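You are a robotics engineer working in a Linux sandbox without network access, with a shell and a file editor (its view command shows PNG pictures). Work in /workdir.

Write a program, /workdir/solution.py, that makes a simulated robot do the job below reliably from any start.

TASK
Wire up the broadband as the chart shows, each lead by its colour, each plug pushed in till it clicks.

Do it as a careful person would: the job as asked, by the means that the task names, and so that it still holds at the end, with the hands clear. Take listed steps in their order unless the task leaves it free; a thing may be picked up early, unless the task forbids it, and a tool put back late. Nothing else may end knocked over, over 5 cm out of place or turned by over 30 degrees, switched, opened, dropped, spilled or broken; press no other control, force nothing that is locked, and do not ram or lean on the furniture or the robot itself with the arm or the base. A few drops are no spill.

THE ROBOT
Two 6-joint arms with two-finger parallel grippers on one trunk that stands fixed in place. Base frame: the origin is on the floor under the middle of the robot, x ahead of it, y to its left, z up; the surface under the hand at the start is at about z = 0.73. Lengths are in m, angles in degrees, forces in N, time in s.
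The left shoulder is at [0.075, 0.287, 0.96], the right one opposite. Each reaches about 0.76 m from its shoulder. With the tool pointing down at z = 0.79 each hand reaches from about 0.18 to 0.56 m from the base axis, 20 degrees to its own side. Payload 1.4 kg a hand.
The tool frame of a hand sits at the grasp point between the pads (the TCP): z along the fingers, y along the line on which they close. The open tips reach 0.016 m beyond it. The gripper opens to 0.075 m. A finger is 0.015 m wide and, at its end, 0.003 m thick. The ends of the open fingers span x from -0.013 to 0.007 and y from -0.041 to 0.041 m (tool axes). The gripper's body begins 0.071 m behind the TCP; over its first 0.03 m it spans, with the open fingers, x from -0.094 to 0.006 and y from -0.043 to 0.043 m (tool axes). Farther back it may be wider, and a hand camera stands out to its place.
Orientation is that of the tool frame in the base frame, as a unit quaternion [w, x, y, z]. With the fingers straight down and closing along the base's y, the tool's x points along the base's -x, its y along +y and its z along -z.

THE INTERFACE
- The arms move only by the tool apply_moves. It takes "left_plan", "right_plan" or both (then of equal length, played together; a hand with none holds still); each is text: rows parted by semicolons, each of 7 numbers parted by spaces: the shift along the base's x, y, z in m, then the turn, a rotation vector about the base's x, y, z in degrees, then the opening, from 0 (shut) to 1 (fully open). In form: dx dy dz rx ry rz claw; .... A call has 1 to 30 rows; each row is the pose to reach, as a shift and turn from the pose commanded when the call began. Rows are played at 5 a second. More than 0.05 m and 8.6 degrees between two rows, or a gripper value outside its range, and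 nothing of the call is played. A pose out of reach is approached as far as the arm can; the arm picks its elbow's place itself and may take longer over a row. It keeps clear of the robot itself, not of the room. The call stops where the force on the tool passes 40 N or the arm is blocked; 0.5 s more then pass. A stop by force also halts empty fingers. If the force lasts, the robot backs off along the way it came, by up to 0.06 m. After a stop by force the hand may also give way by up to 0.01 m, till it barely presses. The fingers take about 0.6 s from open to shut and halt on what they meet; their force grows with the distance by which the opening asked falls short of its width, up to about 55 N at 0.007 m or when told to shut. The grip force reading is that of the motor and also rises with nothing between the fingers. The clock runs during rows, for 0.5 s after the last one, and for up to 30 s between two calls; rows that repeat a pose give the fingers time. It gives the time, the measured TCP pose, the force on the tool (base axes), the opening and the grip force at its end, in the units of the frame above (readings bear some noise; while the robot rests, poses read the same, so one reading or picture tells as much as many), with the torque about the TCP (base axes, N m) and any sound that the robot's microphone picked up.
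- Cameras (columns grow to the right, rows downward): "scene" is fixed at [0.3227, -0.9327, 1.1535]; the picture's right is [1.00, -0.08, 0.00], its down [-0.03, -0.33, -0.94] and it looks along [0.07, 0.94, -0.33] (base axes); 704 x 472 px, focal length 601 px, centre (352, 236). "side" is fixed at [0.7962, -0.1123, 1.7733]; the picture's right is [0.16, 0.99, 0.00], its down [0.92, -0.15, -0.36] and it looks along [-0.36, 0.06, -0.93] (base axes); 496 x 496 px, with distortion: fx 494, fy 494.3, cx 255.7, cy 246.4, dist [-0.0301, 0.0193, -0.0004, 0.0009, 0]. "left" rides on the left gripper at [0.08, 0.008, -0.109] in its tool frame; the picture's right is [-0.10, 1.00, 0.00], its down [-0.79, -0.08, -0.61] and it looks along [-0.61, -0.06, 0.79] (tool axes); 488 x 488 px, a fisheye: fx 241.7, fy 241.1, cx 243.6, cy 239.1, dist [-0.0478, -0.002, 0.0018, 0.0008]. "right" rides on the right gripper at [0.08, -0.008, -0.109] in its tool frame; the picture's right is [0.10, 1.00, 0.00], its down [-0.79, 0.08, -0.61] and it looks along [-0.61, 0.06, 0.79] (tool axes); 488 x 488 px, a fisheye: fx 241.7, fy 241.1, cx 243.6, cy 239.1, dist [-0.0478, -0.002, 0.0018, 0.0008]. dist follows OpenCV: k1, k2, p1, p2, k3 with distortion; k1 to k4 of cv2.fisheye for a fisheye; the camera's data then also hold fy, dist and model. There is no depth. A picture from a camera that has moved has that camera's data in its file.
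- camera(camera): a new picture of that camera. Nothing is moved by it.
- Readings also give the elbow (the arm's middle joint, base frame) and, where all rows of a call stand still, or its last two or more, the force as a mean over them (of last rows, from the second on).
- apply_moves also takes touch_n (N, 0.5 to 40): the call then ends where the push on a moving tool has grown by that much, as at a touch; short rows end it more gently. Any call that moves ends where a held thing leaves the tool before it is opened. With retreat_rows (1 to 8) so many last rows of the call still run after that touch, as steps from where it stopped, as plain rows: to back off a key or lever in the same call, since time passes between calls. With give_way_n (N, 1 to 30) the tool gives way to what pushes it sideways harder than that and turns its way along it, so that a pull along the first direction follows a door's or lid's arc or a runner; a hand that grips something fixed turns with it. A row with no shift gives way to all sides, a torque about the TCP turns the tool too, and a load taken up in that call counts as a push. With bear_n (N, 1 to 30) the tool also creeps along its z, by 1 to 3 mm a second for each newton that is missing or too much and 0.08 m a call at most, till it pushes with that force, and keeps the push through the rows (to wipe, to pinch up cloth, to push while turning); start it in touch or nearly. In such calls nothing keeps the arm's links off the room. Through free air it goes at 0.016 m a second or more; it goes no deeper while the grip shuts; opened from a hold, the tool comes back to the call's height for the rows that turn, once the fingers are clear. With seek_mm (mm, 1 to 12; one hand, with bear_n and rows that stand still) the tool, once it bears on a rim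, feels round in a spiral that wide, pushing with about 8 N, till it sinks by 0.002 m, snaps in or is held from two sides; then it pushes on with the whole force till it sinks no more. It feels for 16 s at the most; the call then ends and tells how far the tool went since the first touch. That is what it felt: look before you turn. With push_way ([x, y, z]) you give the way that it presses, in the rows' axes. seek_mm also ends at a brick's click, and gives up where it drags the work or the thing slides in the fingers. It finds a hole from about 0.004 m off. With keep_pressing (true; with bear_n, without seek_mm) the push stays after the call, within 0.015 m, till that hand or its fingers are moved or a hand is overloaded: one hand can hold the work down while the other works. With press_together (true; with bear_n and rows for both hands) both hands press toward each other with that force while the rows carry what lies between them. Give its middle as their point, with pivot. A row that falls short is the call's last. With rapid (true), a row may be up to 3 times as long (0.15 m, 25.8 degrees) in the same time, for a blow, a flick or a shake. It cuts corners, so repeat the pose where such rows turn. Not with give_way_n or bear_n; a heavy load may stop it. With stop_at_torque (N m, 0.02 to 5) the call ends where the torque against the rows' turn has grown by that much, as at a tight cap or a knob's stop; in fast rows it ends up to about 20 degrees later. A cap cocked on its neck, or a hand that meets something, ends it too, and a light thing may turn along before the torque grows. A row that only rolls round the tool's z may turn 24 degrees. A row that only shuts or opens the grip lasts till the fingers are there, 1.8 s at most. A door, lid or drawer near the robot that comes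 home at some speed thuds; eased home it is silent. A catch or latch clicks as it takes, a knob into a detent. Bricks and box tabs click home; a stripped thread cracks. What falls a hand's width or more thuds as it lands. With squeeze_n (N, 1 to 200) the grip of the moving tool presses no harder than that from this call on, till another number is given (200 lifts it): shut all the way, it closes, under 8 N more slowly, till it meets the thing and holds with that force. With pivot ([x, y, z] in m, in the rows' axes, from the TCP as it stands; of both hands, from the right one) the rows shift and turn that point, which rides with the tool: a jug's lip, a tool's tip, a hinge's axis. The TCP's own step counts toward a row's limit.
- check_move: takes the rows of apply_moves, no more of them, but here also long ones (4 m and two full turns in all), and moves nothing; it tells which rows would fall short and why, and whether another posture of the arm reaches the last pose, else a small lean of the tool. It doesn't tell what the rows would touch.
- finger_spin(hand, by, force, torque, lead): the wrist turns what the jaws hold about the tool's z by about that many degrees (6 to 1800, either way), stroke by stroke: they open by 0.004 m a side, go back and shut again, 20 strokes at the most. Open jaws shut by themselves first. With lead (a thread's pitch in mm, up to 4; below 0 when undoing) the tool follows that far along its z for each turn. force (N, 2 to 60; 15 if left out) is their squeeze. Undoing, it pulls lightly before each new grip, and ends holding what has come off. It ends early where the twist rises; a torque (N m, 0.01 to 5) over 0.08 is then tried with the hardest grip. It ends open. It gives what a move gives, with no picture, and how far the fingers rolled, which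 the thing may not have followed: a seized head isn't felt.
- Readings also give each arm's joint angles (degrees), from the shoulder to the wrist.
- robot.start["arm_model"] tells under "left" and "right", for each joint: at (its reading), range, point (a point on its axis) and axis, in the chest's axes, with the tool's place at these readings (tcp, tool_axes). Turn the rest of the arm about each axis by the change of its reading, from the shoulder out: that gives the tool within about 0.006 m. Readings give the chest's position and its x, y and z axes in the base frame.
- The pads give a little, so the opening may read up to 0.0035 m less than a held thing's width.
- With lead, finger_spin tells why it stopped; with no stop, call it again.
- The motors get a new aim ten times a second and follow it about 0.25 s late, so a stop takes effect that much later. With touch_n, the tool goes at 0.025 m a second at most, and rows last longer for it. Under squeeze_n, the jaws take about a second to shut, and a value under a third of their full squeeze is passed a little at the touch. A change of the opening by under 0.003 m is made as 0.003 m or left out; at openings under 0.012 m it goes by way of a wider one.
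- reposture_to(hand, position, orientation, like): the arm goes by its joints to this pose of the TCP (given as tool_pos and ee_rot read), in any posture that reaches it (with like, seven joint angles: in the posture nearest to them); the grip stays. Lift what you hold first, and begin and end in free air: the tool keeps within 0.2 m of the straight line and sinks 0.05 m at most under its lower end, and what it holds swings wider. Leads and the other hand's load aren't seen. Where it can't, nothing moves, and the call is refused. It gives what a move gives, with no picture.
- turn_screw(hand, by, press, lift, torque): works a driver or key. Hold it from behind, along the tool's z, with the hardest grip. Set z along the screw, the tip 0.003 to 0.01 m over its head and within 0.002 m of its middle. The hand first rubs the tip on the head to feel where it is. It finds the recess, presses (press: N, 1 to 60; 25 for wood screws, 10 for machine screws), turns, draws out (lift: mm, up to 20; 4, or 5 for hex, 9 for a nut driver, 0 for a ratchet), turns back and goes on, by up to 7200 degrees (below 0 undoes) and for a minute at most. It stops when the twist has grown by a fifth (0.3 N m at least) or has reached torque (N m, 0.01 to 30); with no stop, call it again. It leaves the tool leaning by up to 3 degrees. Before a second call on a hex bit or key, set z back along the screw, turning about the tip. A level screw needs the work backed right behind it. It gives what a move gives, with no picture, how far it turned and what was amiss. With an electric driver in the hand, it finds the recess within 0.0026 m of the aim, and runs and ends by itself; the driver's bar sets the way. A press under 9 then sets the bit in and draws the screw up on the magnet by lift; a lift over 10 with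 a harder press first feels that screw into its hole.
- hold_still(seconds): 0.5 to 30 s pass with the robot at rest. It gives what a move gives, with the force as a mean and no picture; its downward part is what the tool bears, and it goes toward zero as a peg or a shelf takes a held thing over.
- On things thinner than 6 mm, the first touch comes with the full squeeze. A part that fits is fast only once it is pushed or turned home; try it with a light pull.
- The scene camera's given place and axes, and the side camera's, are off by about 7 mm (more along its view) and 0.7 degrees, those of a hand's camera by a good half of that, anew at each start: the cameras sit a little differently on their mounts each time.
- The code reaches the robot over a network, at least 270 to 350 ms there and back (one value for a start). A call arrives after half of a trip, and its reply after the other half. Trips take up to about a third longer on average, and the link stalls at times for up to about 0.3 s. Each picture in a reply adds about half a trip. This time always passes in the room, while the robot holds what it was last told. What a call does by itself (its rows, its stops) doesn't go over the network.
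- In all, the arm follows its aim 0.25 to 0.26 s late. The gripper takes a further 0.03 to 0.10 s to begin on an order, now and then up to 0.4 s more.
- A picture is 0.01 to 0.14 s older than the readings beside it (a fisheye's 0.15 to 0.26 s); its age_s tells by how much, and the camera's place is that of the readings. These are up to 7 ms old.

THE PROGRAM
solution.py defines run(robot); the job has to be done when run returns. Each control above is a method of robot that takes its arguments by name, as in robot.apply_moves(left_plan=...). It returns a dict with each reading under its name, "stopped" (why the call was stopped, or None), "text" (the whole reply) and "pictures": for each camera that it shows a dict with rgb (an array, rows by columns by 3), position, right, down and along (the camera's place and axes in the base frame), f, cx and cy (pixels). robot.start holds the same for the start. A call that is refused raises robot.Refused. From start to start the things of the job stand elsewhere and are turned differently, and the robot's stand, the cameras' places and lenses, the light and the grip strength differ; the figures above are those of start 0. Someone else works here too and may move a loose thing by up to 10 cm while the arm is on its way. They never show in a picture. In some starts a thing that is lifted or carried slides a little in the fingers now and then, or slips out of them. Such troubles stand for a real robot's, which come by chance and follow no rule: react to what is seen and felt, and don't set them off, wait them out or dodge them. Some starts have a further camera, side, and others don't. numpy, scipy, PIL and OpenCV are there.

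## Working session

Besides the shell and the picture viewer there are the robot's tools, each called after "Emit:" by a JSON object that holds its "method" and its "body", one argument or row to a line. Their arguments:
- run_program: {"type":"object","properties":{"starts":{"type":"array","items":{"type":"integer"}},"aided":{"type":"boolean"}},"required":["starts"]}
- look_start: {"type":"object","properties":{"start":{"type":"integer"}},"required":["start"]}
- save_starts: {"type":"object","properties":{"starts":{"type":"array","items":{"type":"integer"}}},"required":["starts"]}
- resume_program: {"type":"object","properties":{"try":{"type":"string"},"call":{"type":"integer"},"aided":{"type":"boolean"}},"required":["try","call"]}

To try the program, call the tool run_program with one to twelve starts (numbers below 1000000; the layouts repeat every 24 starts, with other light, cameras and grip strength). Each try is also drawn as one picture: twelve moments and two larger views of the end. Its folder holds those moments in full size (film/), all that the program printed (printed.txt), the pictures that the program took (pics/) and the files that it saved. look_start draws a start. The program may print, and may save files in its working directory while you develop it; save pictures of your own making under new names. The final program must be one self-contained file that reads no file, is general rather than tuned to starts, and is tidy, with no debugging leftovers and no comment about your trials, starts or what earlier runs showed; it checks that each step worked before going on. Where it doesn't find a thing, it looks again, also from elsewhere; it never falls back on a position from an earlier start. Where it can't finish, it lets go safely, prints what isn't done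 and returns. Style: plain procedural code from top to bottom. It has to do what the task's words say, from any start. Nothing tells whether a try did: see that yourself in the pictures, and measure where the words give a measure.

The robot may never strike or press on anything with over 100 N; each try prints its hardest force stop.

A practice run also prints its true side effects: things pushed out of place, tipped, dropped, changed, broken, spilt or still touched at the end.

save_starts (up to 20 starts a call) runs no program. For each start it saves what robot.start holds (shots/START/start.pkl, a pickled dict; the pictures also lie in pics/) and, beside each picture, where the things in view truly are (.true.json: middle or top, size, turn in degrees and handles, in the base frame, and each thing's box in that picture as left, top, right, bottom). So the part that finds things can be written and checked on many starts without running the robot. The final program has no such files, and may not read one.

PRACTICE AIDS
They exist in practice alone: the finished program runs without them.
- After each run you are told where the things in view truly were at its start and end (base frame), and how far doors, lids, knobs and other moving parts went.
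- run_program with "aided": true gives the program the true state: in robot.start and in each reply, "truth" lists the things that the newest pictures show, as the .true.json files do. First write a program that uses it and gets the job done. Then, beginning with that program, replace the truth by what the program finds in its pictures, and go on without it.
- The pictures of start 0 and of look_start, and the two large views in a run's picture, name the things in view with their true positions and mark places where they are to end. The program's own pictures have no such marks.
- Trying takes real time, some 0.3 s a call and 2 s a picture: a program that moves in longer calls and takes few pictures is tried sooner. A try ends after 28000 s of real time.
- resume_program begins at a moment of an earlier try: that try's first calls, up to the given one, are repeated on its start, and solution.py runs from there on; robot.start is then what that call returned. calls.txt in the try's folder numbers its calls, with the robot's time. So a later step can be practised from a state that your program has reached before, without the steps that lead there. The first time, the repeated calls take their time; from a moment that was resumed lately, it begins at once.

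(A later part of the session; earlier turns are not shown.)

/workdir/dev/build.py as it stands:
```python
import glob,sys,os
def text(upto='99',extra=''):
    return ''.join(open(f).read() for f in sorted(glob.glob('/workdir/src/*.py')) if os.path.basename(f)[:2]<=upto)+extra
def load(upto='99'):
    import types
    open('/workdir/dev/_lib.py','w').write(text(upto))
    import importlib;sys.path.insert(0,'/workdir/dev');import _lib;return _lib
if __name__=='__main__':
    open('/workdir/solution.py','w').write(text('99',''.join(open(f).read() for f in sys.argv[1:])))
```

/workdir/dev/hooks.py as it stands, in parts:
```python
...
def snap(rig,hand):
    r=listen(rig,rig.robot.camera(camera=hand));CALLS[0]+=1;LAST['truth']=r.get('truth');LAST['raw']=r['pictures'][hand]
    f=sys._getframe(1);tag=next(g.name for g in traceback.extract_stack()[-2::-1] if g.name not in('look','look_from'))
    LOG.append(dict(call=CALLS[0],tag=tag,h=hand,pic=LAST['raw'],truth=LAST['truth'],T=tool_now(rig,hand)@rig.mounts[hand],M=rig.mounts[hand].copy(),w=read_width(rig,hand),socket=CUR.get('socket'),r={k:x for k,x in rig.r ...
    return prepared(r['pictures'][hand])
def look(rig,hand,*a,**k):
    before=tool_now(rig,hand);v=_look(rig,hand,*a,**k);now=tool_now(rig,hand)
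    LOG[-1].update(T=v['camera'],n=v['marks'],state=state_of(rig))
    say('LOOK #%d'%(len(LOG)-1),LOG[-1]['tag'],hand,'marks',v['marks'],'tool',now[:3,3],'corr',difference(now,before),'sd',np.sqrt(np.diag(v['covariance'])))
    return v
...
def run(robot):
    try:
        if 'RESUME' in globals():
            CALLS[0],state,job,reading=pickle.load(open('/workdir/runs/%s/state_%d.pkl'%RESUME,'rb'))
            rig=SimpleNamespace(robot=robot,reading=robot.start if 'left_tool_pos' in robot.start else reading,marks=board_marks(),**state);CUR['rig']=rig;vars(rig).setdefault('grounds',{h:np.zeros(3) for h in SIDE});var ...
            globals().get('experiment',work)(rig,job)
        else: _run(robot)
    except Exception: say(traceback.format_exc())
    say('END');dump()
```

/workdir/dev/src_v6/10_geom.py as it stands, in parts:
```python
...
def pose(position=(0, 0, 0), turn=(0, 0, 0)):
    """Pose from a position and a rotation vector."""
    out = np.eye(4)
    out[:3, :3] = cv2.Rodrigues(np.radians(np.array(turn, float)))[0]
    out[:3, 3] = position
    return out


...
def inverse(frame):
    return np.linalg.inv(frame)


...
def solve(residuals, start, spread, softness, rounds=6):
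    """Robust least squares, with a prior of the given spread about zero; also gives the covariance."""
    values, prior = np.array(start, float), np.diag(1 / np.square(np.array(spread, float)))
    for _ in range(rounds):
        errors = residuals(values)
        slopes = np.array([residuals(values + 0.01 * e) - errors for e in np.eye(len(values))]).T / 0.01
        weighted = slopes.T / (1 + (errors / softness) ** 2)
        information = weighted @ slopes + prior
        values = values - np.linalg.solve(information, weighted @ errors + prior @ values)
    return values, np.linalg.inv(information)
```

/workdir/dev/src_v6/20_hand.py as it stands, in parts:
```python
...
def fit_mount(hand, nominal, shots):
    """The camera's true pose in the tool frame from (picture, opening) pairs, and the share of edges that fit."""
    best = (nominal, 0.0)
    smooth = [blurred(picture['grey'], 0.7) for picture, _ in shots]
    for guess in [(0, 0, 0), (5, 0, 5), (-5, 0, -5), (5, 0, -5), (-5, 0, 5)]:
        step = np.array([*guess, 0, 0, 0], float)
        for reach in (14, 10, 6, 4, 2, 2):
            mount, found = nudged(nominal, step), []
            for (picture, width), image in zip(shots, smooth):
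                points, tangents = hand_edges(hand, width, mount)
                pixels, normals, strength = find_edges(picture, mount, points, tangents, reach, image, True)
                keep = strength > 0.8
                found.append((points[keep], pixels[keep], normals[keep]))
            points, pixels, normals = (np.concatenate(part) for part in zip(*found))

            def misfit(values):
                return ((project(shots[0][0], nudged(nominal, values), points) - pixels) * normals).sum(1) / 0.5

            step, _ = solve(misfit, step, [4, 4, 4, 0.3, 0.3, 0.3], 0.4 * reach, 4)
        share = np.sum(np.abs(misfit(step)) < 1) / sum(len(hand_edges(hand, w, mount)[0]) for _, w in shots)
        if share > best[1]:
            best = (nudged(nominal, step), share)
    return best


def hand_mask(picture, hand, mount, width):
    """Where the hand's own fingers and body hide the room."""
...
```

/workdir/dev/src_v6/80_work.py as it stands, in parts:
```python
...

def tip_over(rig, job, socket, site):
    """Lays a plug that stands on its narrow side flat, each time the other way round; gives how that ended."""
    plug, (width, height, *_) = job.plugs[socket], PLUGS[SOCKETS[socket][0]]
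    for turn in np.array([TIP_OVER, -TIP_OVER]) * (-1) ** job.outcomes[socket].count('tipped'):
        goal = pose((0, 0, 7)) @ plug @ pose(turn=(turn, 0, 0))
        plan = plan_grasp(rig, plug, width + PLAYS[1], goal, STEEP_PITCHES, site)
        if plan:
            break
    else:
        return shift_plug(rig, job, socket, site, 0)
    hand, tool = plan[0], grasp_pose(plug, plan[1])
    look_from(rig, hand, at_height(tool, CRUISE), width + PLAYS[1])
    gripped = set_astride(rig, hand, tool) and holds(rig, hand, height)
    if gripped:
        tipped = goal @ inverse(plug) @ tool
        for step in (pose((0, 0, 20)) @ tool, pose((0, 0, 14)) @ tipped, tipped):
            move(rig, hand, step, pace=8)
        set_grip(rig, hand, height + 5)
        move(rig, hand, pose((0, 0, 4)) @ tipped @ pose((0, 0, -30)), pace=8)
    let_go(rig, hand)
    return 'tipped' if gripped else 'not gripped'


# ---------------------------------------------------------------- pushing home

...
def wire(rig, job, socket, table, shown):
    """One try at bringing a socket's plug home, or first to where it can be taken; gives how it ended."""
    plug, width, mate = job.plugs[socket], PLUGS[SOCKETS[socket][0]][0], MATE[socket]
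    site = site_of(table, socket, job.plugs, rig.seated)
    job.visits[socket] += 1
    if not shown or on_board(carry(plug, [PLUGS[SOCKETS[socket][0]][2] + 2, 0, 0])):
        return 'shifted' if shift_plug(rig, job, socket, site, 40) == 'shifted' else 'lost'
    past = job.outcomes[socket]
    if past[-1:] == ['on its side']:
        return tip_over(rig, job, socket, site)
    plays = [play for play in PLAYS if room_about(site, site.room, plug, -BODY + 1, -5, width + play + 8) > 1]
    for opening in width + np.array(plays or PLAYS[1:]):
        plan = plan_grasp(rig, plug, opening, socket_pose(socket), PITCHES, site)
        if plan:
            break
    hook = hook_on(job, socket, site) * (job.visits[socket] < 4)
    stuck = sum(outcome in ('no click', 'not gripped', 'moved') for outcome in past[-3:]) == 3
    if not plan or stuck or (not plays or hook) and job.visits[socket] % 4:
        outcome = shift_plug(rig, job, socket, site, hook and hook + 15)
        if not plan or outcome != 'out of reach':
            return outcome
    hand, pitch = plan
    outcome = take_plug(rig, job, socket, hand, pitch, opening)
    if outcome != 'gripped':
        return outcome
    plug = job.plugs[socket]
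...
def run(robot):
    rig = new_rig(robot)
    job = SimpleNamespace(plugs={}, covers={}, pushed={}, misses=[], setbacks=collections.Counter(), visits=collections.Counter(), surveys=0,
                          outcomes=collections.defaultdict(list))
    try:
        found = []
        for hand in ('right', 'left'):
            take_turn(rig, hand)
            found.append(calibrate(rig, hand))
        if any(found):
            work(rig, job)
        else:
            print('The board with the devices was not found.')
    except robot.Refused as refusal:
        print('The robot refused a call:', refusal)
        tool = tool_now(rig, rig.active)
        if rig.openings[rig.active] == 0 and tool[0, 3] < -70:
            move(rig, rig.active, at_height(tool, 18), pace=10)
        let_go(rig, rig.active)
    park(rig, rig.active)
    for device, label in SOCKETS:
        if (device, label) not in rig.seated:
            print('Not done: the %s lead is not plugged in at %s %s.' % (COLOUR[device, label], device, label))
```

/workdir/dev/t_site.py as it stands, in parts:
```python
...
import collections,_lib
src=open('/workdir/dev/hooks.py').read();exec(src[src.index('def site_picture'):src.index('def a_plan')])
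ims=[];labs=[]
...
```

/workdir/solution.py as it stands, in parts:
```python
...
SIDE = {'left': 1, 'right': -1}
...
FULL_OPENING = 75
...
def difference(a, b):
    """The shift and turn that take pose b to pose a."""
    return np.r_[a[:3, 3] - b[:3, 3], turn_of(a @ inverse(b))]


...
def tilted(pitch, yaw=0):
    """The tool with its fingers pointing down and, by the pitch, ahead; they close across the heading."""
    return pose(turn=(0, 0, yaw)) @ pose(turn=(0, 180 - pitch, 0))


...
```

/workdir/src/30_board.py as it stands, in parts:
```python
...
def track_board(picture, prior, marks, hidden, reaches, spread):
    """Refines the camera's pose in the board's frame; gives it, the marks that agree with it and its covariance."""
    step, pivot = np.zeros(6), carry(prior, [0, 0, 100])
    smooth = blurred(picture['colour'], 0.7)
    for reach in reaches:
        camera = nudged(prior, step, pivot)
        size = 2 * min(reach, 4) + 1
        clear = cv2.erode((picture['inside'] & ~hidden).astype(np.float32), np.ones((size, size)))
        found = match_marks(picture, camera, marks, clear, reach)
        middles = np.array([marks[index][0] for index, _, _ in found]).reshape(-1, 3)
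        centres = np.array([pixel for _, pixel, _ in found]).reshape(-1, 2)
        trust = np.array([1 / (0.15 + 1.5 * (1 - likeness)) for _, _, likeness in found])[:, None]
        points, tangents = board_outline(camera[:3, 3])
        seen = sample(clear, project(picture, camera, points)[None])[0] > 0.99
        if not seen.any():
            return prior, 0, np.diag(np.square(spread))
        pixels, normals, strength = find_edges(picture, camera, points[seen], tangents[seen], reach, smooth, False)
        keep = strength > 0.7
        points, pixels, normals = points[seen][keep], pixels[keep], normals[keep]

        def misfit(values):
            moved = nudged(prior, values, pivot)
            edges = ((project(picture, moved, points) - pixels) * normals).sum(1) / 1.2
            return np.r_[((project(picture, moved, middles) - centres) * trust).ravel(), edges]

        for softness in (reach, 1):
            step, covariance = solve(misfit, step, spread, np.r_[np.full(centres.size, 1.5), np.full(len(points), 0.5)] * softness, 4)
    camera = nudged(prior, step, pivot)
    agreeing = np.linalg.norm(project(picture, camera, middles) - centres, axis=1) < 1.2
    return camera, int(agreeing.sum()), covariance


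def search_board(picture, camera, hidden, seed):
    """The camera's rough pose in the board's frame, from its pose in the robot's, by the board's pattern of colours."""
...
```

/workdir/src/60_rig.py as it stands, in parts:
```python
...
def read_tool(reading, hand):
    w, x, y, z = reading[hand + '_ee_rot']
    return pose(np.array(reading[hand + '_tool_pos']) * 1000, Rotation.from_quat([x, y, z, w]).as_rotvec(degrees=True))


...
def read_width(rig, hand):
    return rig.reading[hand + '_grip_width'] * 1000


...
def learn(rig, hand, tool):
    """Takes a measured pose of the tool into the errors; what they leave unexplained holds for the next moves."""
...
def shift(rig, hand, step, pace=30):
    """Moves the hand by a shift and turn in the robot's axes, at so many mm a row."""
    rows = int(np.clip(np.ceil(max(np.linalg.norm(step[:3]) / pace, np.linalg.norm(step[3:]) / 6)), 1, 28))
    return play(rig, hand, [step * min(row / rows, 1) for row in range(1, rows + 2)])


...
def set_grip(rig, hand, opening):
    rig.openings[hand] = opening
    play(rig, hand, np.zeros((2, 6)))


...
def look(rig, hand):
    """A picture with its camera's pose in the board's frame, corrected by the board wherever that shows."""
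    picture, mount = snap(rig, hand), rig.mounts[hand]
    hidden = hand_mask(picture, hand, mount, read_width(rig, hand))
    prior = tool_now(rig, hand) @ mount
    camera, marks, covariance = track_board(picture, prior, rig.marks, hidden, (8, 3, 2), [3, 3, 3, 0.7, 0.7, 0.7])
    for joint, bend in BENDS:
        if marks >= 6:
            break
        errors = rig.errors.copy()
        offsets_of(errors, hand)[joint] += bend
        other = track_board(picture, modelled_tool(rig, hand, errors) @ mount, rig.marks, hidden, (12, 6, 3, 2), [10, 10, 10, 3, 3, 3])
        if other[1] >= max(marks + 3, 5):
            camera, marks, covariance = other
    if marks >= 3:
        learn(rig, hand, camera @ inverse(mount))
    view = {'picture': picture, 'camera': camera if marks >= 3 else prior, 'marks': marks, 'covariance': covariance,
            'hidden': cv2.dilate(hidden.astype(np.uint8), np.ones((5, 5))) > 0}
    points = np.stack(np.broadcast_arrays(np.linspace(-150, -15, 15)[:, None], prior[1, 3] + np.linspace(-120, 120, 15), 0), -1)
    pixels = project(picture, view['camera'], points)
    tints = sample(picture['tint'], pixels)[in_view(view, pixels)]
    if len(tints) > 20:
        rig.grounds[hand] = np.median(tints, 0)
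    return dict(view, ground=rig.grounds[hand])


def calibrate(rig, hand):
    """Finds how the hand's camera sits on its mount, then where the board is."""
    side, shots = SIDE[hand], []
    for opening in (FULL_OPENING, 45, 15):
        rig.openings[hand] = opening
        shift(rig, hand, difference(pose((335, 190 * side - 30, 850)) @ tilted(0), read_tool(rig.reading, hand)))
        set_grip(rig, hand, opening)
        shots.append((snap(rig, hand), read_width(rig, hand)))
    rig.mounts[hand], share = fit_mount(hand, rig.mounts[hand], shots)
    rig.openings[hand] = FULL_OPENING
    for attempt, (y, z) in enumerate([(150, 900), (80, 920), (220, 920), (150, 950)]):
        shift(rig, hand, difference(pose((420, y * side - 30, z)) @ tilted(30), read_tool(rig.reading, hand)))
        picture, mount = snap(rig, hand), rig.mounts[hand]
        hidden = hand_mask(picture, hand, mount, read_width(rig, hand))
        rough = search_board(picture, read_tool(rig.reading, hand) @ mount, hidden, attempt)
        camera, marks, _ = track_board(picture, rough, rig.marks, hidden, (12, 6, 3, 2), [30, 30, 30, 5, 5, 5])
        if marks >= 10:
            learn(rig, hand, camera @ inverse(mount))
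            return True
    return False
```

```bash
cd /workdir; python - <<'E'
def sub(f,a,b,n=1):
    s=open('/workdir/'+f).read();assert s.count(a)>=1,(f,a);assert n is None or s.count(a)==n,(f,a,s.count(a));open('/workdir/'+f,'w').write(s.replace(a,b))
# no covariance
sub('src/10_geom.py','"""Robust least squares, with a prior of the given spread about zero; also gives the covariance."""','"""Robust least squares, with a prior of the given spread about zero."""')
sub('src/10_geom.py','''        information = weighted @ slopes + prior
        values = values - np.linalg.solve(information, weighted @ errors + prior @ values)
    return values, np.linalg.inv(information)''','''        values = values - np.linalg.solve(weighted @ slopes + prior, weighted @ errors + prior @ values)
    return values''')
sub('src/20_hand.py','step, _ = solve(','step = solve(')
sub('src/30_board.py','"""Refines the camera\'s pose in the board\'s frame; gives it, the marks that agree with it and its covariance."""','"""Refines the camera\'s pose in the board\'s frame; gives it and the number of marks that agree with it."""')
sub('src/30_board.py','return prior, 0, np.diag(np.square(spread))','return prior, 0')
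sub('src/30_board.py','''        for softness in (reach, 1):
            step, covariance = solve(misfit, step, spread, np.r_[np.full(centres.size, 1.5), np.full(len(points), 0.5)] * softness, 4)
''','''        softness = np.r_[np.full(centres.size, 1.5), np.full(len(points), 0.5)]
        for scale in (reach, 1):
            step = solve(misfit, step, spread, softness * scale, 4)
''')
sub('src/30_board.py','return camera, int(agreeing.sum()), covariance','return camera, int(agreeing.sum())')
sub('src/60_rig.py','camera, marks, covariance = track_board(','camera, marks = track_board(')
sub('src/60_rig.py','camera, marks, covariance = other','camera, marks = other')
sub('src/60_rig.py'," 'marks': marks, 'covariance': covariance,"," 'marks': marks,")
sub('src/60_rig.py','camera, marks, _ = track_board(','camera, marks = track_board(')
sub('dev/hooks.py',",'sd',np.sqrt(np.diag(v['covariance']))","")
s=open('/workdir/src/60_rig.py').read()
a=s.index('def calibrate(')
s=s[:a]+'''def find_mount(rig, hand):
    """Finds how the hand's camera sits on its mount by the fingers' outlines; again elsewhere if they show badly."""
    nominal, fits = rig.mounts[hand], []
    for x, y in ((335, 190), (370, 110), (300, 260)):
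        shots, tool = [], pose((x, y * SIDE[hand] - 30, 850)) @ tilted(0)
        for opening in (FULL_OPENING, 45, 15):
            rig.openings[hand] = opening
            shift(rig, hand, difference(tool, read_tool(rig.reading, hand)))
            set_grip(rig, hand, opening)
            shots.append((snap(rig, hand), read_width(rig, hand)))
        fits.append(fit_mount(hand, nominal, shots))
        rig.mounts[hand], share = max(fits, key=lambda fit: fit[1])
        if share > 0.65:
            break


def find_board(rig, hand):
    """Searches for the board with this hand's camera, from one place after another; gives whether it was found."""
    rig.openings[hand] = FULL_OPENING
    for attempt, (y, z) in enumerate([(150, 900), (80, 920), (220, 920), (150, 950)]):
        tool = pose((420, y * SIDE[hand] - 30, z)) @ tilted(30)
        shift(rig, hand, difference(tool, read_tool(rig.reading, hand)))
        picture, mount = snap(rig, hand), rig.mounts[hand]
        hidden = hand_mask(picture, hand, mount, read_width(rig, hand))
        rough = search_board(picture, read_tool(rig.reading, hand) @ mount, hidden, attempt)
        camera, marks = track_board(picture, rough, rig.marks, hidden, (12, 6, 3, 2), [30, 30, 30, 5, 5, 5])
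        if marks >= 10:
            learn(rig, hand, camera @ inverse(mount))
            return True
    return False
'''
open('/workdir/src/60_rig.py','w').write(s)
sub('src/80_work.py','''            found.append(calibrate(rig, hand))''','''            find_mount(rig, hand)
            found.append(find_board(rig, hand))''')
s=open('/workdir/src/80_work.py').read()
a=s.index('def tip_over(');b=s.index('# ---------------------------------------------------------------- pushing home')
s=s[:a]+s[b:]
open('/workdir/src/80_work.py','w').write(s)
sub('src/80_work.py','''    past = job.outcomes[socket]
    if past[-1:] == ['on its side']:
        return tip_over(rig, job, socket, site)
''','')
sub('src/80_work.py','''    stuck = sum(outcome in ('no click', 'not gripped', 'moved') for outcome in past[-3:]) == 3
''','''    past = job.outcomes[socket]
    stuck = past[-1:] == ['on its side'] or sum(end in ('no click', 'not gripped', 'moved') for end in past[-3:]) == 3
''')
E
python dev/build.py; awk 'length>120 {print NR": "length": "$0}' solution.py | wc -l; wc -l solution.py; which black yapf autopep8 ruff flake8 pylint; awk 'length>120 {print NR": "$0}' solution.py
```

```text
60
1757 solution.py
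360:     shape = np.c_[np.cos(angles), np.sin(angles)] if kind == 'barrel' else np.array([[1, 1], [-1, 1], [-1, -1], [1, -1]])
381:             marks.append((np.array([front, y, z], float), on_front, hole_mark(kind, outlined) * (1 if outlined else -1)))
486:     aims = random.uniform([-50, -440, 0], [150, 440, 70], (1200, 3)) * np.where(np.arange(1200) % 2, 1, [[0.3], [1], [0.4]]).T
523:     tool = pose(np.array(model['tcp']) * 1000, Rotation.from_matrix(np.transpose(model['tool_axes'])).as_rotvec(degrees=True))
541:     """Joint angles for a pose of the tool, and how many degrees they keep from the limits (below zero: out of reach)."""
567:     raw['black'] = np.minimum((0.7 * red - yellow) / 0.2 + 1.5 * np.maximum(-light - 0.6, 0), -light / 0.34) * (1 - coloured)
590:     return {'corner': points[0, 0, :2], 'cell': cell, 'seen': seen, 'eye': view['camera'][:3, 3], **lead_likeness(tint - table)}
623:     return {'nose': np.r_[ring(0, nose[0] / 2), ring(length, nose[0] / 2)] if kind == 'barrel' else np.r_[block(0, *nose), block(length, *nose)],
717:         _, rough = match_plug(table, colour, kinds[0], table['corner'] + np.array([row, column]) * cell, range(0, 360, 15), 9)
773:     _, labels, boxes, _ = cv2.connectedComponentsWithStats(cv2.morphologyEx(shown, cv2.MORPH_OPEN, disc(1 / table['cell'])))
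797:     """What lies about a plug: its cord, the other leads, and maps of the distance to them: to all (room), to their plugs
801:     own = drawn_on(table, carry(plug, [[2, 0, 0], [-BODY, 0, 0]])[:, :2], 26) | drawn_on(table, [middle_of(plug)[:2], *cord[:, :2]], 18)
805:     hanging = [masks[COLOUR[end]] & drawn_on(table, on_map(table['eye'], plug_line(socket_pose(end))), 170) for end in seated]
806:     bodies = [cv2.morphologyEx(mask.astype(np.uint8), cv2.MORPH_OPEN, disc(4 / table['cell'])) for mask in masks.values()]
808:                            high_room=distances(table, bodies + [masks[COLOUR[end]] for end in seated]), air=distances(table, hanging))
813:     points = np.stack(np.broadcast_arrays(np.linspace(rear, front, 14)[:, None], np.linspace(-width, width, 14) / 2, 0), -1)
838:     for across in (np.linspace(-1, 1, 9) * (width / 2 - 2.5), np.outer([-1, 1], np.linspace(3.9, width / 2 - 1.2, 4)).ravel()):
858:         return np.arctan2(up - x * np.sin(turn) + z * np.cos(turn) - eye[2], ahead - BODY / 2 + x * np.cos(turn) + z * np.sin(turn) - eye[0])
864:     nose, front, rear, bottom = angle_of([length, -ROUNDING, ROUNDING - BODY, ROUNDING - BODY], np.array([nose_height / 2, top, top, -top])).T
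866:     score = (np.interp(highest, angles, middle) + np.interp(bottom, angles, sides) + shown * (np.interp(rear, angles, middle) - 0.7)
868:     for low, high, plainness, weight in ((rear, front, middle, np.clip((front - rear) / 0.02 - 1, 0, 1)), (bottom, rear, sides, 0.6)):
871:     score += 1.5 * (between(highest, highest + 0.03, middle_ground) - 2 * between(highest - 0.04, highest, middle_ground)).mean(0)
874:     return plug @ nudged(np.eye(4), np.array([steps[best, 0], 0, steps[best, 1], 0, steps[best, 2], 0]), np.array([-BODY / 2, 0, 0])), score[best]
945:         slopes = np.array([difference(modelled_tool(rig, hand, errors + 0.01 * e), modelled) for e in np.eye(16)]).T / 0.01
1005:         other = track_board(picture, modelled_tool(rig, hand, errors) @ mount, rig.marks, hidden, (12, 6, 3, 2), [10, 10, 10, 3, 3, 3])
1012:     points = np.stack(np.broadcast_arrays(np.linspace(-150, -15, 15)[:, None], prior[1, 3] + np.linspace(-120, 120, 15), 0), -1)
1105:         costs.append(4 * np.exp(-(distance_to(cord + offset, way[0]) / 24) ** 2) + over * (1.2 * hooks + (0.3 if all(moved) else 0.7)))
1118:             ends.append(towed(place, socket_pose(MATE[end])) if mate_done and not done and MATE[end] not in seated else place)
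1130:         return np.linalg.norm(boot_of(mate) - boot_of(lead(socket, False, False)[1])) / 50 + 5 * np.clip((50 - gap) / 70, 0, 1)
1136:             cost = job.setbacks[socket] * 0.6 ** (len(done) - len(seated)) + (0 if MATE[socket] in done else first_end(socket))
1141:                         cost += max((3 * np.exp(-max(arc, 0) / 250) for arc, other in job.covers.get(socket, []) if other == colour), default=0)
1143:             costs[socket] = cost + min((value + 0.15 * (SOCKETS[other][1] * SOCKETS[socket][1] < 0) for other, value in later.items()), default=0)
1164:     return np.array([[7 + part * (0.65 * z - 24), side * (width / 2 + thickness + part * (min(thickness, 4) - thickness)), z]
1165:                      for z, thickness in zip((14, *FINGER_HEIGHTS[1:]), FINGER_THICKNESS[0]) for part in (0, 0.33, 0.67, 1) for side in (1, -1)])
1178:     if (gaps < radii).any() or (middles[:, 1] + radii > LEFT_BOUND).any() or stand.any() or (middles[:, 2] < radii - 3).any():
1248:         seated = [on_map(table['eye'], plug_line(socket_pose(socket))) for socket in CHART[colour] if socket in rig.seated]
1274:         known = [(0.2 if any(should_show(table, job.plugs[socket]) for table in tables) else 0.6, job.plugs[socket], {}, None)
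1303:             from_mate = 100 if mate is None else distance_to(np.minimum(on_map(table['eye'], plug_line(mate)), [0, np.inf]), np.array([x, y]))
1395:     return [pose((length * np.cos(way), length * np.sin(way), 0)) for length in lengths for way in np.radians(range(0, 360, 30))]
1412:     """How far behind a plug a lead lies on its cord that it would hook on its way and that is too far off to stay hooked."""
1428:                 - strain(rig, job, socket, boot_of(step @ plug)) / 5 - 6 * (room_along(site, site.room, plug, step, width + 6) < 2))
1435:     """Places to grip a plug or its cord: pose, thickness, height of the fingertips, how far behind the boot, and a cost."""
1437:     grips = [(plug, width, 0, 0, 0), (plug, width, 5.5, 0, 2), (plug @ pose((-24, 0, 0)), 7, 0, 0, 2), (plug @ pose((17, 0, 0)), width, 0, 0, 3)]
1438:     grips += [(lying(kind, *site.cord[index]), CORD_WIDTH, 0, 5 * index, 3 + index / 4) for index in range(3, len(site.cord), 2)]
1440:             and any(plan_grasp(rig, hold, thickness + PLAYS[1] + 2, hold, STEEP_PITCHES, site, yaw) for yaw in (0, 180))]
1445:     fingertips, where to take that place, and where the plug then lies. With a least arc it is pulled out that far by its cord."""
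1450:         free = room_about(site, site.high_room if lift else site.room, hold, -BODY / 2 - 9, -BODY / 2 + 9, thickness + PLAYS[1] + 8)
1462:                 spot = trailing(kind, middle_of(goal) + (arc + 25) * unit(middle_of(plug) - middle_of(goal)), middle_of(goal))
1468:             short = max(least_arc + 50 - apart(plug, spot), 0) * bool(least_arc) + 30 * (not should_show(site.table, spot))
1470:             worth = 1.5 * gain - 20 * (gain < 1) - abs(length - 25 * job.visits[socket]) / 15 - (6 if arc else 14) * crossing - pull / 3 - short / 4 - cost
1483:     best = (option for option in options[:40] if workable(option[4]) and workable(trailing(kind, middle_of(option[4]), site.cord[:10][-1])))
1526:     per_newton = np.sign(force) * (np.degrees(slopes[:3]).T @ axes[:, 0] + slopes[3:].T @ np.cross(lever, axes[:, 0])) / 1000
1528:     ahead, aside = (difference(reading_for(rig, hand, pose(part * np.array(step)) @ tool)[0], here)[:3] for part in ([1, 0, 0], [0, 1, 1]))
1536:         rows.append(difference(pose(aside + ahead * min((row + 1) / 10, 1)) @ arm_pose(model, angles + bends)[0], start))
1549:     """Pushes the held plug in by the step, then harder and with a wiggle while its nose is in the mouth; gives whether it clicked."""
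1569:     far = next((gap for gap in (35, 50, 65, 80) if room_for(rig, hand, at_height(tool_at(gap, 0, 20), CRUISE), width) > 0), 95)
1650:     outcome = 'on its side' if any(holds(rig, hand, PLUGS[SOCKETS[end][0]][1]) for end in (socket, mate)) else 'not gripped'
1703:     """Wires plug after plug, always the one that is best done next by the latest look, and checks them all at the end."""
1707:             for socket in sorted(rig.seated, key=lambda socket: (job.pushed[socket][0] != rig.active, SOCKETS[socket][1])):
1736:     job = SimpleNamespace(plugs={}, covers={}, pushed={}, misses=[], setbacks=collections.Counter(), visits=collections.Counter(), surveys=0,which: no black in (/usr/local/sbin:/usr/local/bin:/usr/sbin:/usr/bin:/sbin:/bin)
which: no yapf in (/usr/local/sbin:/usr/local/bin:/usr/sbin:/usr/bin:/sbin:/bin)
which: no autopep8 in (/usr/local/sbin:/usr/local/bin:/usr/sbin:/usr/bin:/sbin:/bin)
which: no ruff in (/usr/local/sbin:/usr/local/bin:/usr/sbin:/usr/bin:/sbin:/bin)
which: no flake8 in (/usr/local/sbin:/usr/local/bin:/usr/sbin:/usr/bin:/sbin:/bin)
which: no pylint in (/usr/local/sbin:/usr/local/bin:/usr/sbin:/usr/bin:/sbin:/bin)
```

```bash
cd /workdir; python dev/build.py dev/hooks.py; python -m py_compile solution.py && grep -n "RESUME=" solution.py
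```

```text
(no output)
```

Emit:
{"method": "run_program", "body": {
  "starts": [59,60,63,66,68,70],
  "aided": true
}}

```text
start 59: the program ran to its end; ended at 669 s after 399 calls; force stops 0; side effects: none; picture: runs/029_start59/film.png
truly, at the start (base frame, m): yellow lead middle [0.358, -0.002, 0.732]; yellow plug middle [0.488, 0.022, 0.736], turned -101.0 degrees; yellow plug middle [0.47, -0.072, 0.736], turned -101.0 degrees; blue lead middle [0.348, 0.16, 0.732]; blue plug middle [0.475, 0.194, 0.736], turned -96.0 degrees; blue plug middle [0.465, 0.099, 0.736], turned -96.0 degrees; black lead middle [0.393, -0.421, 0.732]; black plug middle [0.504, -0.352, 0.736], turned -80.0 degrees; black plug middle [0.521, -0.447, 0.736], turned -80.0 degrees; red lead middle [0.321, 0.374, 0.732]; red plug middle [0.453, 0.372, 0.736], turned -112.0 degrees; red plug middle [0.417, 0.283, 0.736], turned -112.0 degrees; white lead middle [0.295, -0.146, 0.732]; white plug middle [0.424, -0.13, 0.735], turned -104.0 degrees; white plug middle [0.399, -0.222, 0.734], turned -104.0 degrees
truly, at the end (base frame, m): yellow lead middle [0.489, 0.011, 0.756]; yellow plug middle [0.547, 0.115, 0.776], turned -89.0 degrees; yellow plug middle [0.649, -0.035, 0.776], turned -90.0 degrees; blue lead middle [0.439, -0.062, 0.751]; blue plug middle [0.547, 0.057, 0.776], turned -89.0 degrees; blue plug middle [0.548, -0.177, 0.776], turned -90.0 degrees; black lead middle [0.497, -0.187, 0.753]; black plug middle [0.648, -0.089, 0.776], turned -90.0 degrees; black plug middle [0.546, -0.322, 0.776], turned -90.0 degrees; red lead middle [0.427, 0.23, 0.752]; red plug middle [0.547, 0.29, 0.776], turned -90.0 degrees; red plug middle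 [0.547, 0.173, 0.776], turned -90.0 degrees; white lead middle [0.447, -0.3, 0.753]; white plug middle [0.546, -0.378, 0.776], turned -90.0 degrees; white plug middle [0.544, -0.233, 0.775], turned -90.0 degrees; thumb nut middle [0.33, -0.6, 0.741], turned -90.0 degrees

start 60: the program ran to its end; ended at 511 s after 327 calls; force stops 0; side effects: none; picture: runs/029_start60/film.png
truly, at the start (base frame, m): yellow lead middle [0.372, -0.096, 0.733]; yellow plug middle [0.493, -0.052, 0.736], turned -91.0 degrees; yellow plug middle [0.492, -0.148, 0.736], turned -91.0 degrees; blue lead middle [0.3, 0.038, 0.732]; blue plug middle [0.431, 0.023, 0.736], turned -118.0 degrees; blue plug middle [0.386, -0.062, 0.736], turned -118.0 degrees; black lead middle [0.296, -0.362, 0.732]; black plug middle [0.423, -0.365, 0.736], turned -109.0 degrees; black plug middle [0.391, -0.455, 0.736], turned -116.0 degrees; red lead middle [0.329, 0.271, 0.732]; red plug middle [0.459, 0.252, 0.736], turned -120.0 degrees; red plug middle [0.412, 0.169, 0.736], turned -120.0 degrees; white lead middle [0.316, -0.246, 0.732]; white plug middle [0.443, -0.226, 0.735], turned -98.0 degrees; white plug middle [0.424, -0.319, 0.734], turned -107.0 degrees
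truly, at the end (base frame, m): yellow lead middle [0.488, -0.037, 0.756]; yellow plug middle [0.547, 0.065, 0.776], turned -89.0 degrees; yellow plug middle [0.649, -0.085, 0.776], turned -90.0 degrees; blue lead middle [0.439, -0.106, 0.751]; blue plug middle [0.547, 0.007, 0.776], turned -90.0 degrees; blue plug middle [0.547, -0.227, 0.776], turned -90.0 degrees; black lead middle [0.495, -0.242, 0.756]; black plug middle [0.648, -0.139, 0.776], turned -90.0 degrees; black plug middle [0.546, -0.372, 0.776], turned -90.0 degrees; red lead middle [0.428, 0.178, 0.753]; red plug middle [0.547, 0.24, 0.776], turned -90.0 degrees; red plug middle [0.547, 0.123, 0.776], turned -89.0 degrees; white lead middle [0.453, -0.335, 0.755]; white plug middle [0.545, -0.428, 0.776], turned -90.0 degrees; white plug middle [0.544, -0.283, 0.776], turned -90.0 degrees; thumb nut middle [0.33, -0.65, 0.741], turned -90.0 degrees

start 63: the program ran to its end; ended at 633 s after 378 calls; force stops 4, the hardest at 40 N; side effects: none; picture: runs/029_start63/film.png
truly, at the start (base frame, m): yellow lead middle [0.361, -0.031, 0.732]; yellow plug middle [0.49, -0.003, 0.736], turned -99.0 degrees; yellow plug middle [0.475, -0.098, 0.736], turned -99.0 degrees; blue lead middle [0.319, 0.192, 0.733]; blue plug middle [0.449, 0.204, 0.737], turned -106.0 degrees; blue plug middle [0.424, 0.111, 0.736], turned -106.0 degrees; black lead middle [0.373, -0.396, 0.732]; black plug middle [0.49, -0.338, 0.736], turned -85.0 degrees; black plug middle [0.497, -0.434, 0.736], turned -85.0 degrees; red lead middle [0.368, 0.266, 0.733]; red plug middle [0.473, 0.345, 0.736], turned -73.0 degrees; red plug middle [0.501, 0.253, 0.736], turned -74.0 degrees; white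 lead middle [0.33, -0.171, 0.732]; white plug middle [0.46, -0.183, 0.735], turned -117.0 degrees; white plug middle [0.416, -0.268, 0.734], turned -117.0 degrees
truly, at the end (base frame, m): yellow lead middle [0.489, 0.01, 0.755]; yellow plug middle [0.547, 0.115, 0.776], turned -88.0 degrees; yellow plug middle [0.649, -0.035, 0.776], turned -90.0 degrees; blue lead middle [0.439, -0.057, 0.75]; blue plug middle [0.547, 0.057, 0.776], turned -90.0 degrees; blue plug middle [0.547, -0.176, 0.776], turned -91.0 degrees; black lead middle [0.495, -0.192, 0.756]; black plug middle [0.648, -0.089, 0.776], turned -90.0 degrees; black plug middle [0.546, -0.322, 0.776], turned -90.0 degrees; red lead middle [0.43, 0.221, 0.75]; red plug middle [0.547, 0.29, 0.776], turned -89.0 degrees; red plug middle [0.547, 0.173, 0.776], turned -89.0 degrees; white lead middle [0.452, -0.285, 0.755]; white plug middle [0.545, -0.378, 0.776], turned -91.0 degrees; white plug middle [0.544, -0.233, 0.776], turned -90.0 degrees; thumb nut middle [0.33, -0.6, 0.741], turned -90.0 degrees

start 66: the program ran to its end; ended at 550 s after 343 calls; force stops 0; side effects: none; picture: runs/029_start66/film.png
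truly, at the start (base frame, m): yellow lead middle [0.337, 0.054, 0.732]; yellow plug middle [0.459, 0.104, 0.736], turned -89.0 degrees; yellow plug middle [0.461, 0.008, 0.736], turned -89.0 degrees; blue lead middle [0.33, 0.194, 0.732]; blue plug middle [0.438, 0.269, 0.736], turned -76.0 degrees; blue plug middle [0.461, 0.176, 0.736], turned -76.0 degrees; black lead middle [0.385, -0.322, 0.732]; black plug middle [0.497, -0.255, 0.736], turned -81.0 degrees; black plug middle [0.512, -0.35, 0.736], turned -81.0 degrees; red lead middle [0.347, 0.357, 0.732]; red plug middle [0.467, 0.412, 0.736], turned -87.0 degrees; red plug middle [0.473, 0.316, 0.736], turned -87.0 degrees; white lead middle [0.3, -0.136, 0.732]; white plug middle [0.408, -0.064, 0.735], turned -78.0 degrees; white plug middle [0.427, -0.158, 0.734], turned -78.0 degrees
truly, at the end (base frame, m): yellow lead middle [0.488, 0.065, 0.752]; yellow plug middle [0.547, 0.165, 0.776], turned -89.0 degrees; yellow plug middle [0.649, 0.015, 0.776], turned -90.0 degrees; blue lead middle [0.439, -0.01, 0.752]; blue plug middle [0.547, 0.107, 0.776], turned -89.0 degrees; blue plug middle [0.547, -0.127, 0.776], turned -90.0 degrees; black lead middle [0.497, -0.137, 0.753]; black plug middle [0.648, -0.039, 0.776], turned -90.0 degrees; black plug middle [0.546, -0.272, 0.776], turned -90.0 degrees; red lead middle [0.428, 0.279, 0.752]; red plug middle [0.547, 0.34, 0.776], turned -90.0 degrees; red plug middle [0.547, 0.223, 0.776], turned -90.0 degrees; white lead middle [0.447, -0.249, 0.754]; white plug middle [0.545, -0.328, 0.776], turned -90.0 degrees; white plug middle [0.544, -0.183, 0.776], turned -90.0 degrees; thumb nut middle [0.33, -0.55, 0.741], turned -90.0 degrees

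start 68: the program ran to its end; ended at 569 s after 347 calls; force stops 0; side effects: none; picture: runs/029_start68/film.png
truly, at the start (base frame, m): yellow lead middle [0.344, -0.009, 0.733]; yellow plug middle [0.472, 0.024, 0.736], turned -96.0 degrees; yellow plug middle [0.461, -0.071, 0.736], turned -96.0 degrees; blue lead middle [0.259, 0.086, 0.732]; blue plug middle [0.39, 0.086, 0.736], turned -111.0 degrees; blue plug middle [0.356, -0.004, 0.736], turned -111.0 degrees; black lead middle [0.342, -0.341, 0.732]; black plug middle [0.468, -0.31, 0.736], turned -98.0 degrees; black plug middle [0.455, -0.405, 0.736], turned -98.0 degrees; red lead middle [0.38, 0.321, 0.732]; red plug middle [0.51, 0.341, 0.736], turned -102.0 degrees; red plug middle [0.49, 0.248, 0.736], turned -102.0 degrees; white lead middle [0.332, -0.137, 0.732]; white plug middle [0.462, -0.135, 0.735], turned -111.0 degrees; white plug middle [0.427, -0.224, 0.734], turned -111.0 degrees
truly, at the end (base frame, m): yellow lead middle [0.488, 0.017, 0.752]; yellow plug middle [0.547, 0.115, 0.776], turned -90.0 degrees; yellow plug middle [0.649, -0.035, 0.776], turned -89.0 degrees; blue lead middle [0.439, -0.059, 0.752]; blue plug middle [0.547, 0.057, 0.776], turned -90.0 degrees; blue plug middle [0.548, -0.177, 0.776], turned -90.0 degrees; black lead middle [0.497, -0.187, 0.753]; black plug middle [0.648, -0.089, 0.776], turned -90.0 degrees; black plug middle [0.546, -0.322, 0.776], turned -90.0 degrees; red lead middle [0.427, 0.229, 0.752]; red plug middle [0.547, 0.29, 0.776], turned -90.0 degrees; red plug middle [0.547, 0.173, 0.776], turned -90.0 degrees; white lead middle [0.447, -0.299, 0.753]; white plug middle [0.546, -0.378, 0.776],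 turned -90.0 degrees; white plug middle [0.544, -0.233, 0.775], turned -89.0 degrees; thumb nut middle [0.33, -0.6, 0.741], turned -90.0 degrees

start 70: the program ran to its end; ended at 625 s after 381 calls; force stops 1, the hardest at 40 N; side effects: none; picture: runs/029_start70/film.png
truly, at the start (base frame, m): yellow lead middle [0.349, -0.004, 0.734]; yellow plug middle [0.483, -0.006, 0.736], turned -110.0 degrees; yellow plug middle [0.444, -0.093, 0.736], turned -114.0 degrees; blue lead middle [0.362, 0.083, 0.732]; blue plug middle [0.467, 0.164, 0.736], turned -73.0 degrees; blue plug middle [0.493, 0.072, 0.736], turned -78.0 degrees; black lead middle [0.311, -0.394, 0.733]; black plug middle [0.424, -0.325, 0.736], turned -79.0 degrees; black plug middle [0.436, -0.423, 0.736], turned -82.0 degrees; red lead middle [0.358, 0.362, 0.732]; red plug middle [0.486, 0.391, 0.736], turned -98.0 degrees; red plug middle [0.472, 0.296, 0.736], turned -99.0 degrees; white lead middle [0.356, -0.286, 0.733]; white plug middle [0.44, -0.185, 0.735], turned -65.0 degrees; white plug middle [0.483, -0.272, 0.734], turned -61.0 degrees; thumb nut middle [0.33, -0.6, 0.741], turned -90.0 degrees
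truly, at the end (base frame, m): yellow lead middle [0.488, 0.011, 0.757]; yellow plug middle [0.547, 0.115, 0.776], turned -90.0 degrees; yellow plug middle [0.648, -0.035, 0.776], turned -90.0 degrees; blue lead middle [0.444, -0.047, 0.749]; blue plug middle [0.547, 0.057, 0.776], turned -91.0 degrees; blue plug middle [0.547, -0.177, 0.776], turned -91.0 degrees; black lead middle [0.495, -0.188, 0.762]; black plug middle [0.648, -0.089, 0.776], turned -90.0 degrees; black plug middle [0.546, -0.322, 0.776], turned -90.0 degrees; red lead middle [0.428, 0.228, 0.752]; red plug middle [0.547, 0.29, 0.776], turned -90.0 degrees; red plug middle [0.547, 0.173, 0.776], turned -90.0 degrees; white lead middle [0.444, -0.307, 0.754]; white plug middle [0.545, -0.378, 0.776], turned -91.0 degrees; white plug middle [0.544, -0.233, 0.776], turned -90.0 degrees; thumb nut middle [0.33, -0.6, 0.741], turned -90.0 degrees
```

```bash
cd /workdir; dev/rep.sh 029 | cut -c1-420; cat runs/029_*/printed.txt
```

```text
== 029_start59 [399 669s] END
    [32 43s] GUESS ('FIBRE', 'POWER') [-72. 239.] 12
[32 43s] survey
    [35 53s] GUESS ('FIBRE', 'POWER') None
@32 bla/FIB #12l [none] 0 UNSEEN -> lost
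[44 69s] survey
    [123 206s] HOME? #37 USB [2.5 6.1] true-est nose [-0.59  0.2  -0.04
@97 whi/DRI #31r [-159 -193 ] -14 g12.0/p36 HELD#33 s2.9 fit[-0.0, 0.4, -1.0] true[-1.1, 0.7, -7.0] P+ g11.7/p36 P-[2.5 0. 0. ] 22 went [0.2 0.6 0.3] n (5.1 0.2 -0.1) tilt -5 STOP(press) P-[0 0 0] 28 went [ 0.6 -1.2 0.9] STOP(press) P-[0 0 0] 28 went [-0. 0.1 0.8] STOP(press) P-[0 0 0] 28 went [0.5 0. 0.6] STOP(press) P-[0 0 0] 28 went [ 0.2 0.1 -0.2] -> home
@140 red/TEL #39l [-101 399 ] 37 g14.0/p36 P-[14.8 0.7 0.3] 22 went [11.9 1. 0.8] n (-4.0 0.0 -1.0) tilt 0 STOP(press) P+ -> home
@222 whi/BAC #60r [-128 -101 ] 13 S g4.8/p14 -> shifted
    [317 538s] GUESS ('ROUTER', 'LAN') [-85. 137.] 49
@315 blu/ROU #83l [-85 137 ] 49 UNSEEN S g2.3/p14 -> shifted
@331 blu/ROU #86r [-91 5 ] 43 S g13.8/p28 -> shifted
plain: 8
== 029_start60 [327 511s] END
[32 42s] survey
@213 whi/BAC #62r [ -96 -138 ] 6 S g14.6/p14 -> shifted
plain: 10
== 029_start63 [378 633s] END
[32 44s] survey
@157 blu/ROU #48l [-74 213 ] 52 S g14.0/p14 -> shifted
@175 blu/ROU #50l [-77 117 ] 32 -> put off/lost
@225 blu/ROU #66l [-79 167 ] 23 S g2.1/p14 -> shifted
@293 yel/FIB #82r [-88 -67 ] -10 g14.0/p42 P-[15.9 -0.7 1.8] 22 went [ 4.5 -1.2 -4.9] n (-5.0 0.3 -2.0) tilt 0 STOP(press) P-[0 0 0] 28 went [-0.4 -2.4 -2.9] P+ g14.0/p42 P-[1.5 0. 0. ] 22 went [ 0.4 -0.7 -0.4] n (10.9 0.3 -0.1) tilt -2 STOP(press) P-[0 0 0] 28 went [ 0.4 -0.6 1.1] STOP(press) P-[0 0 0] 28 went [0.4 0.7 0.4] STOP(press) P-[0 0 0] 28 went [-0.1 -0.6 0.2] STOP(press) P-[0 0 0] 28 went [0.2 0.2 0.2] -> 
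plain: 9
== 029_start66 [343 550s] END
[32 42s] survey
@160 blu/ROU #47l [-119 166 ] 69 g14.1/p36 W P-[15.6 -0.4 1. ] 22 went [13.1 -1.1 1.5] n (-4.1 1.0 -1.4) tilt 1 STOP(press) P+ -> home
@189 yel/ROU #54l [-103 84 ] 2 S g4.7/p14 -> shifted
@203 yel/ROU #56l [-102 107 ] 6 g14.1/p36 P+ g14.1/p36 P-[1.5 0. 0. ] 22 went [-0.1 -0.4 -0.1] n (10.9 0.0 0.4) tilt -1 STOP(press) P-[0 0 0] 28 went [1.3 1.7 0.5] STOP(press) P-[0 0 0] 28 went [0.1 0.1 0.2] STOP(press) P-[0 0 0] 28 went [ 0.1 -0. -0.1] STOP(press) P-[0 0 0] 28 went [ 0.2 -0.2 0.1] -> home
plain: 8
== 029_start68 [347 569s] END
[32 44s] survey
@32 whi/DRI #12r [-130 -196 ] -20 g12.0/p36 P-[9.2 1.2 2.1] 22 went [8.7 1.2 2.5] n (-5.8 -1.8 -3.0) tilt 0 STOP(press) P+ -> home
@110 whi/BAC #33r [ -82 -108 ] 10 ERR[-3.52  0.89  0.  ] S g2.4/p14 -> shifted
@149 yel/FIB #42r [-102 -41 ] -6 g13.9/p42 P-[14.9 0.4 -0.2] 22 went [10.6 1. 0.6] n (-3.0 -0.7 0.0) tilt 0 STOP(press) P+ -> home
@177 blu/ROU #49l [-171 116 ] -21 -> put off/lost
@257 red/ROU #71l [-72 278 ] -13 g14.2/p36 P-[16.7 1.5 0.6] 22 went [ 4.2 1. -1.4] n (-4.0 0.0 0.0) tilt 0 STOP(press) P+ -> home
@285 red/TEL #78l [-48 369 ] 15 g13.9/p36 P-[14. -1.7 0.3] 22 went [ 3.1 -1.5 -1.9] n (-4.0 2.0 0.0) tilt 0 STOP(press) P-[0 0 0] 28 went [-0.2 1. 0.7] P+ -> home
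plain: 6
== 029_start70 [381 625s] END
[32 45s] survey
@56 whi/DRI #19r [ -73 -240 ] 26 g12.1/p36 P-[ 9.1 0.2 -0.3] 22 went [8.6 0.4 0.2] n (-4.8 -0.8 0.0) tilt 0 STOP(press) P+ -> home
@82 whi/BAC #26r [-118 -153 ] 15 g15.2/p36 P-[11.4 0.2 1.4] 22 went [ 5.7 0.2 -1. ] n (-6.0 -1.0 -2.0) tilt 0 STOP(press) P-[0 0 0] 28 went [-0.6 -0.8 -0. ] P-[10.4 0.4 -0.2] 22 went [ 4.8 0. -2.7] n (-5.1 -1.0 0.2) tilt 2 STOP(press) P-[0 0 0] 28 went [-1.2 -0.8 0.2] P-[10.6 0.8 1.1] 22 went [ 4.2 0.3 -1.2] n (-5.1 -1.4 1.0) tilt 0 STOP(press) P-[0 0 0] 28 went [-1.2 -0.1 -0.4] P+ -> home
@244 yel/FIB #73r [-119 -62 ] -16 S g1.9/p0 -> shifted
@260 yel/FIB #76r [-190 -10 ] -50 g13.9/p42 STOP(press) P+ -> home
@287 bla/FIB #82r [ -65 -221 ] 16 S g1.9/p14 -> shifted
plain: 7
```

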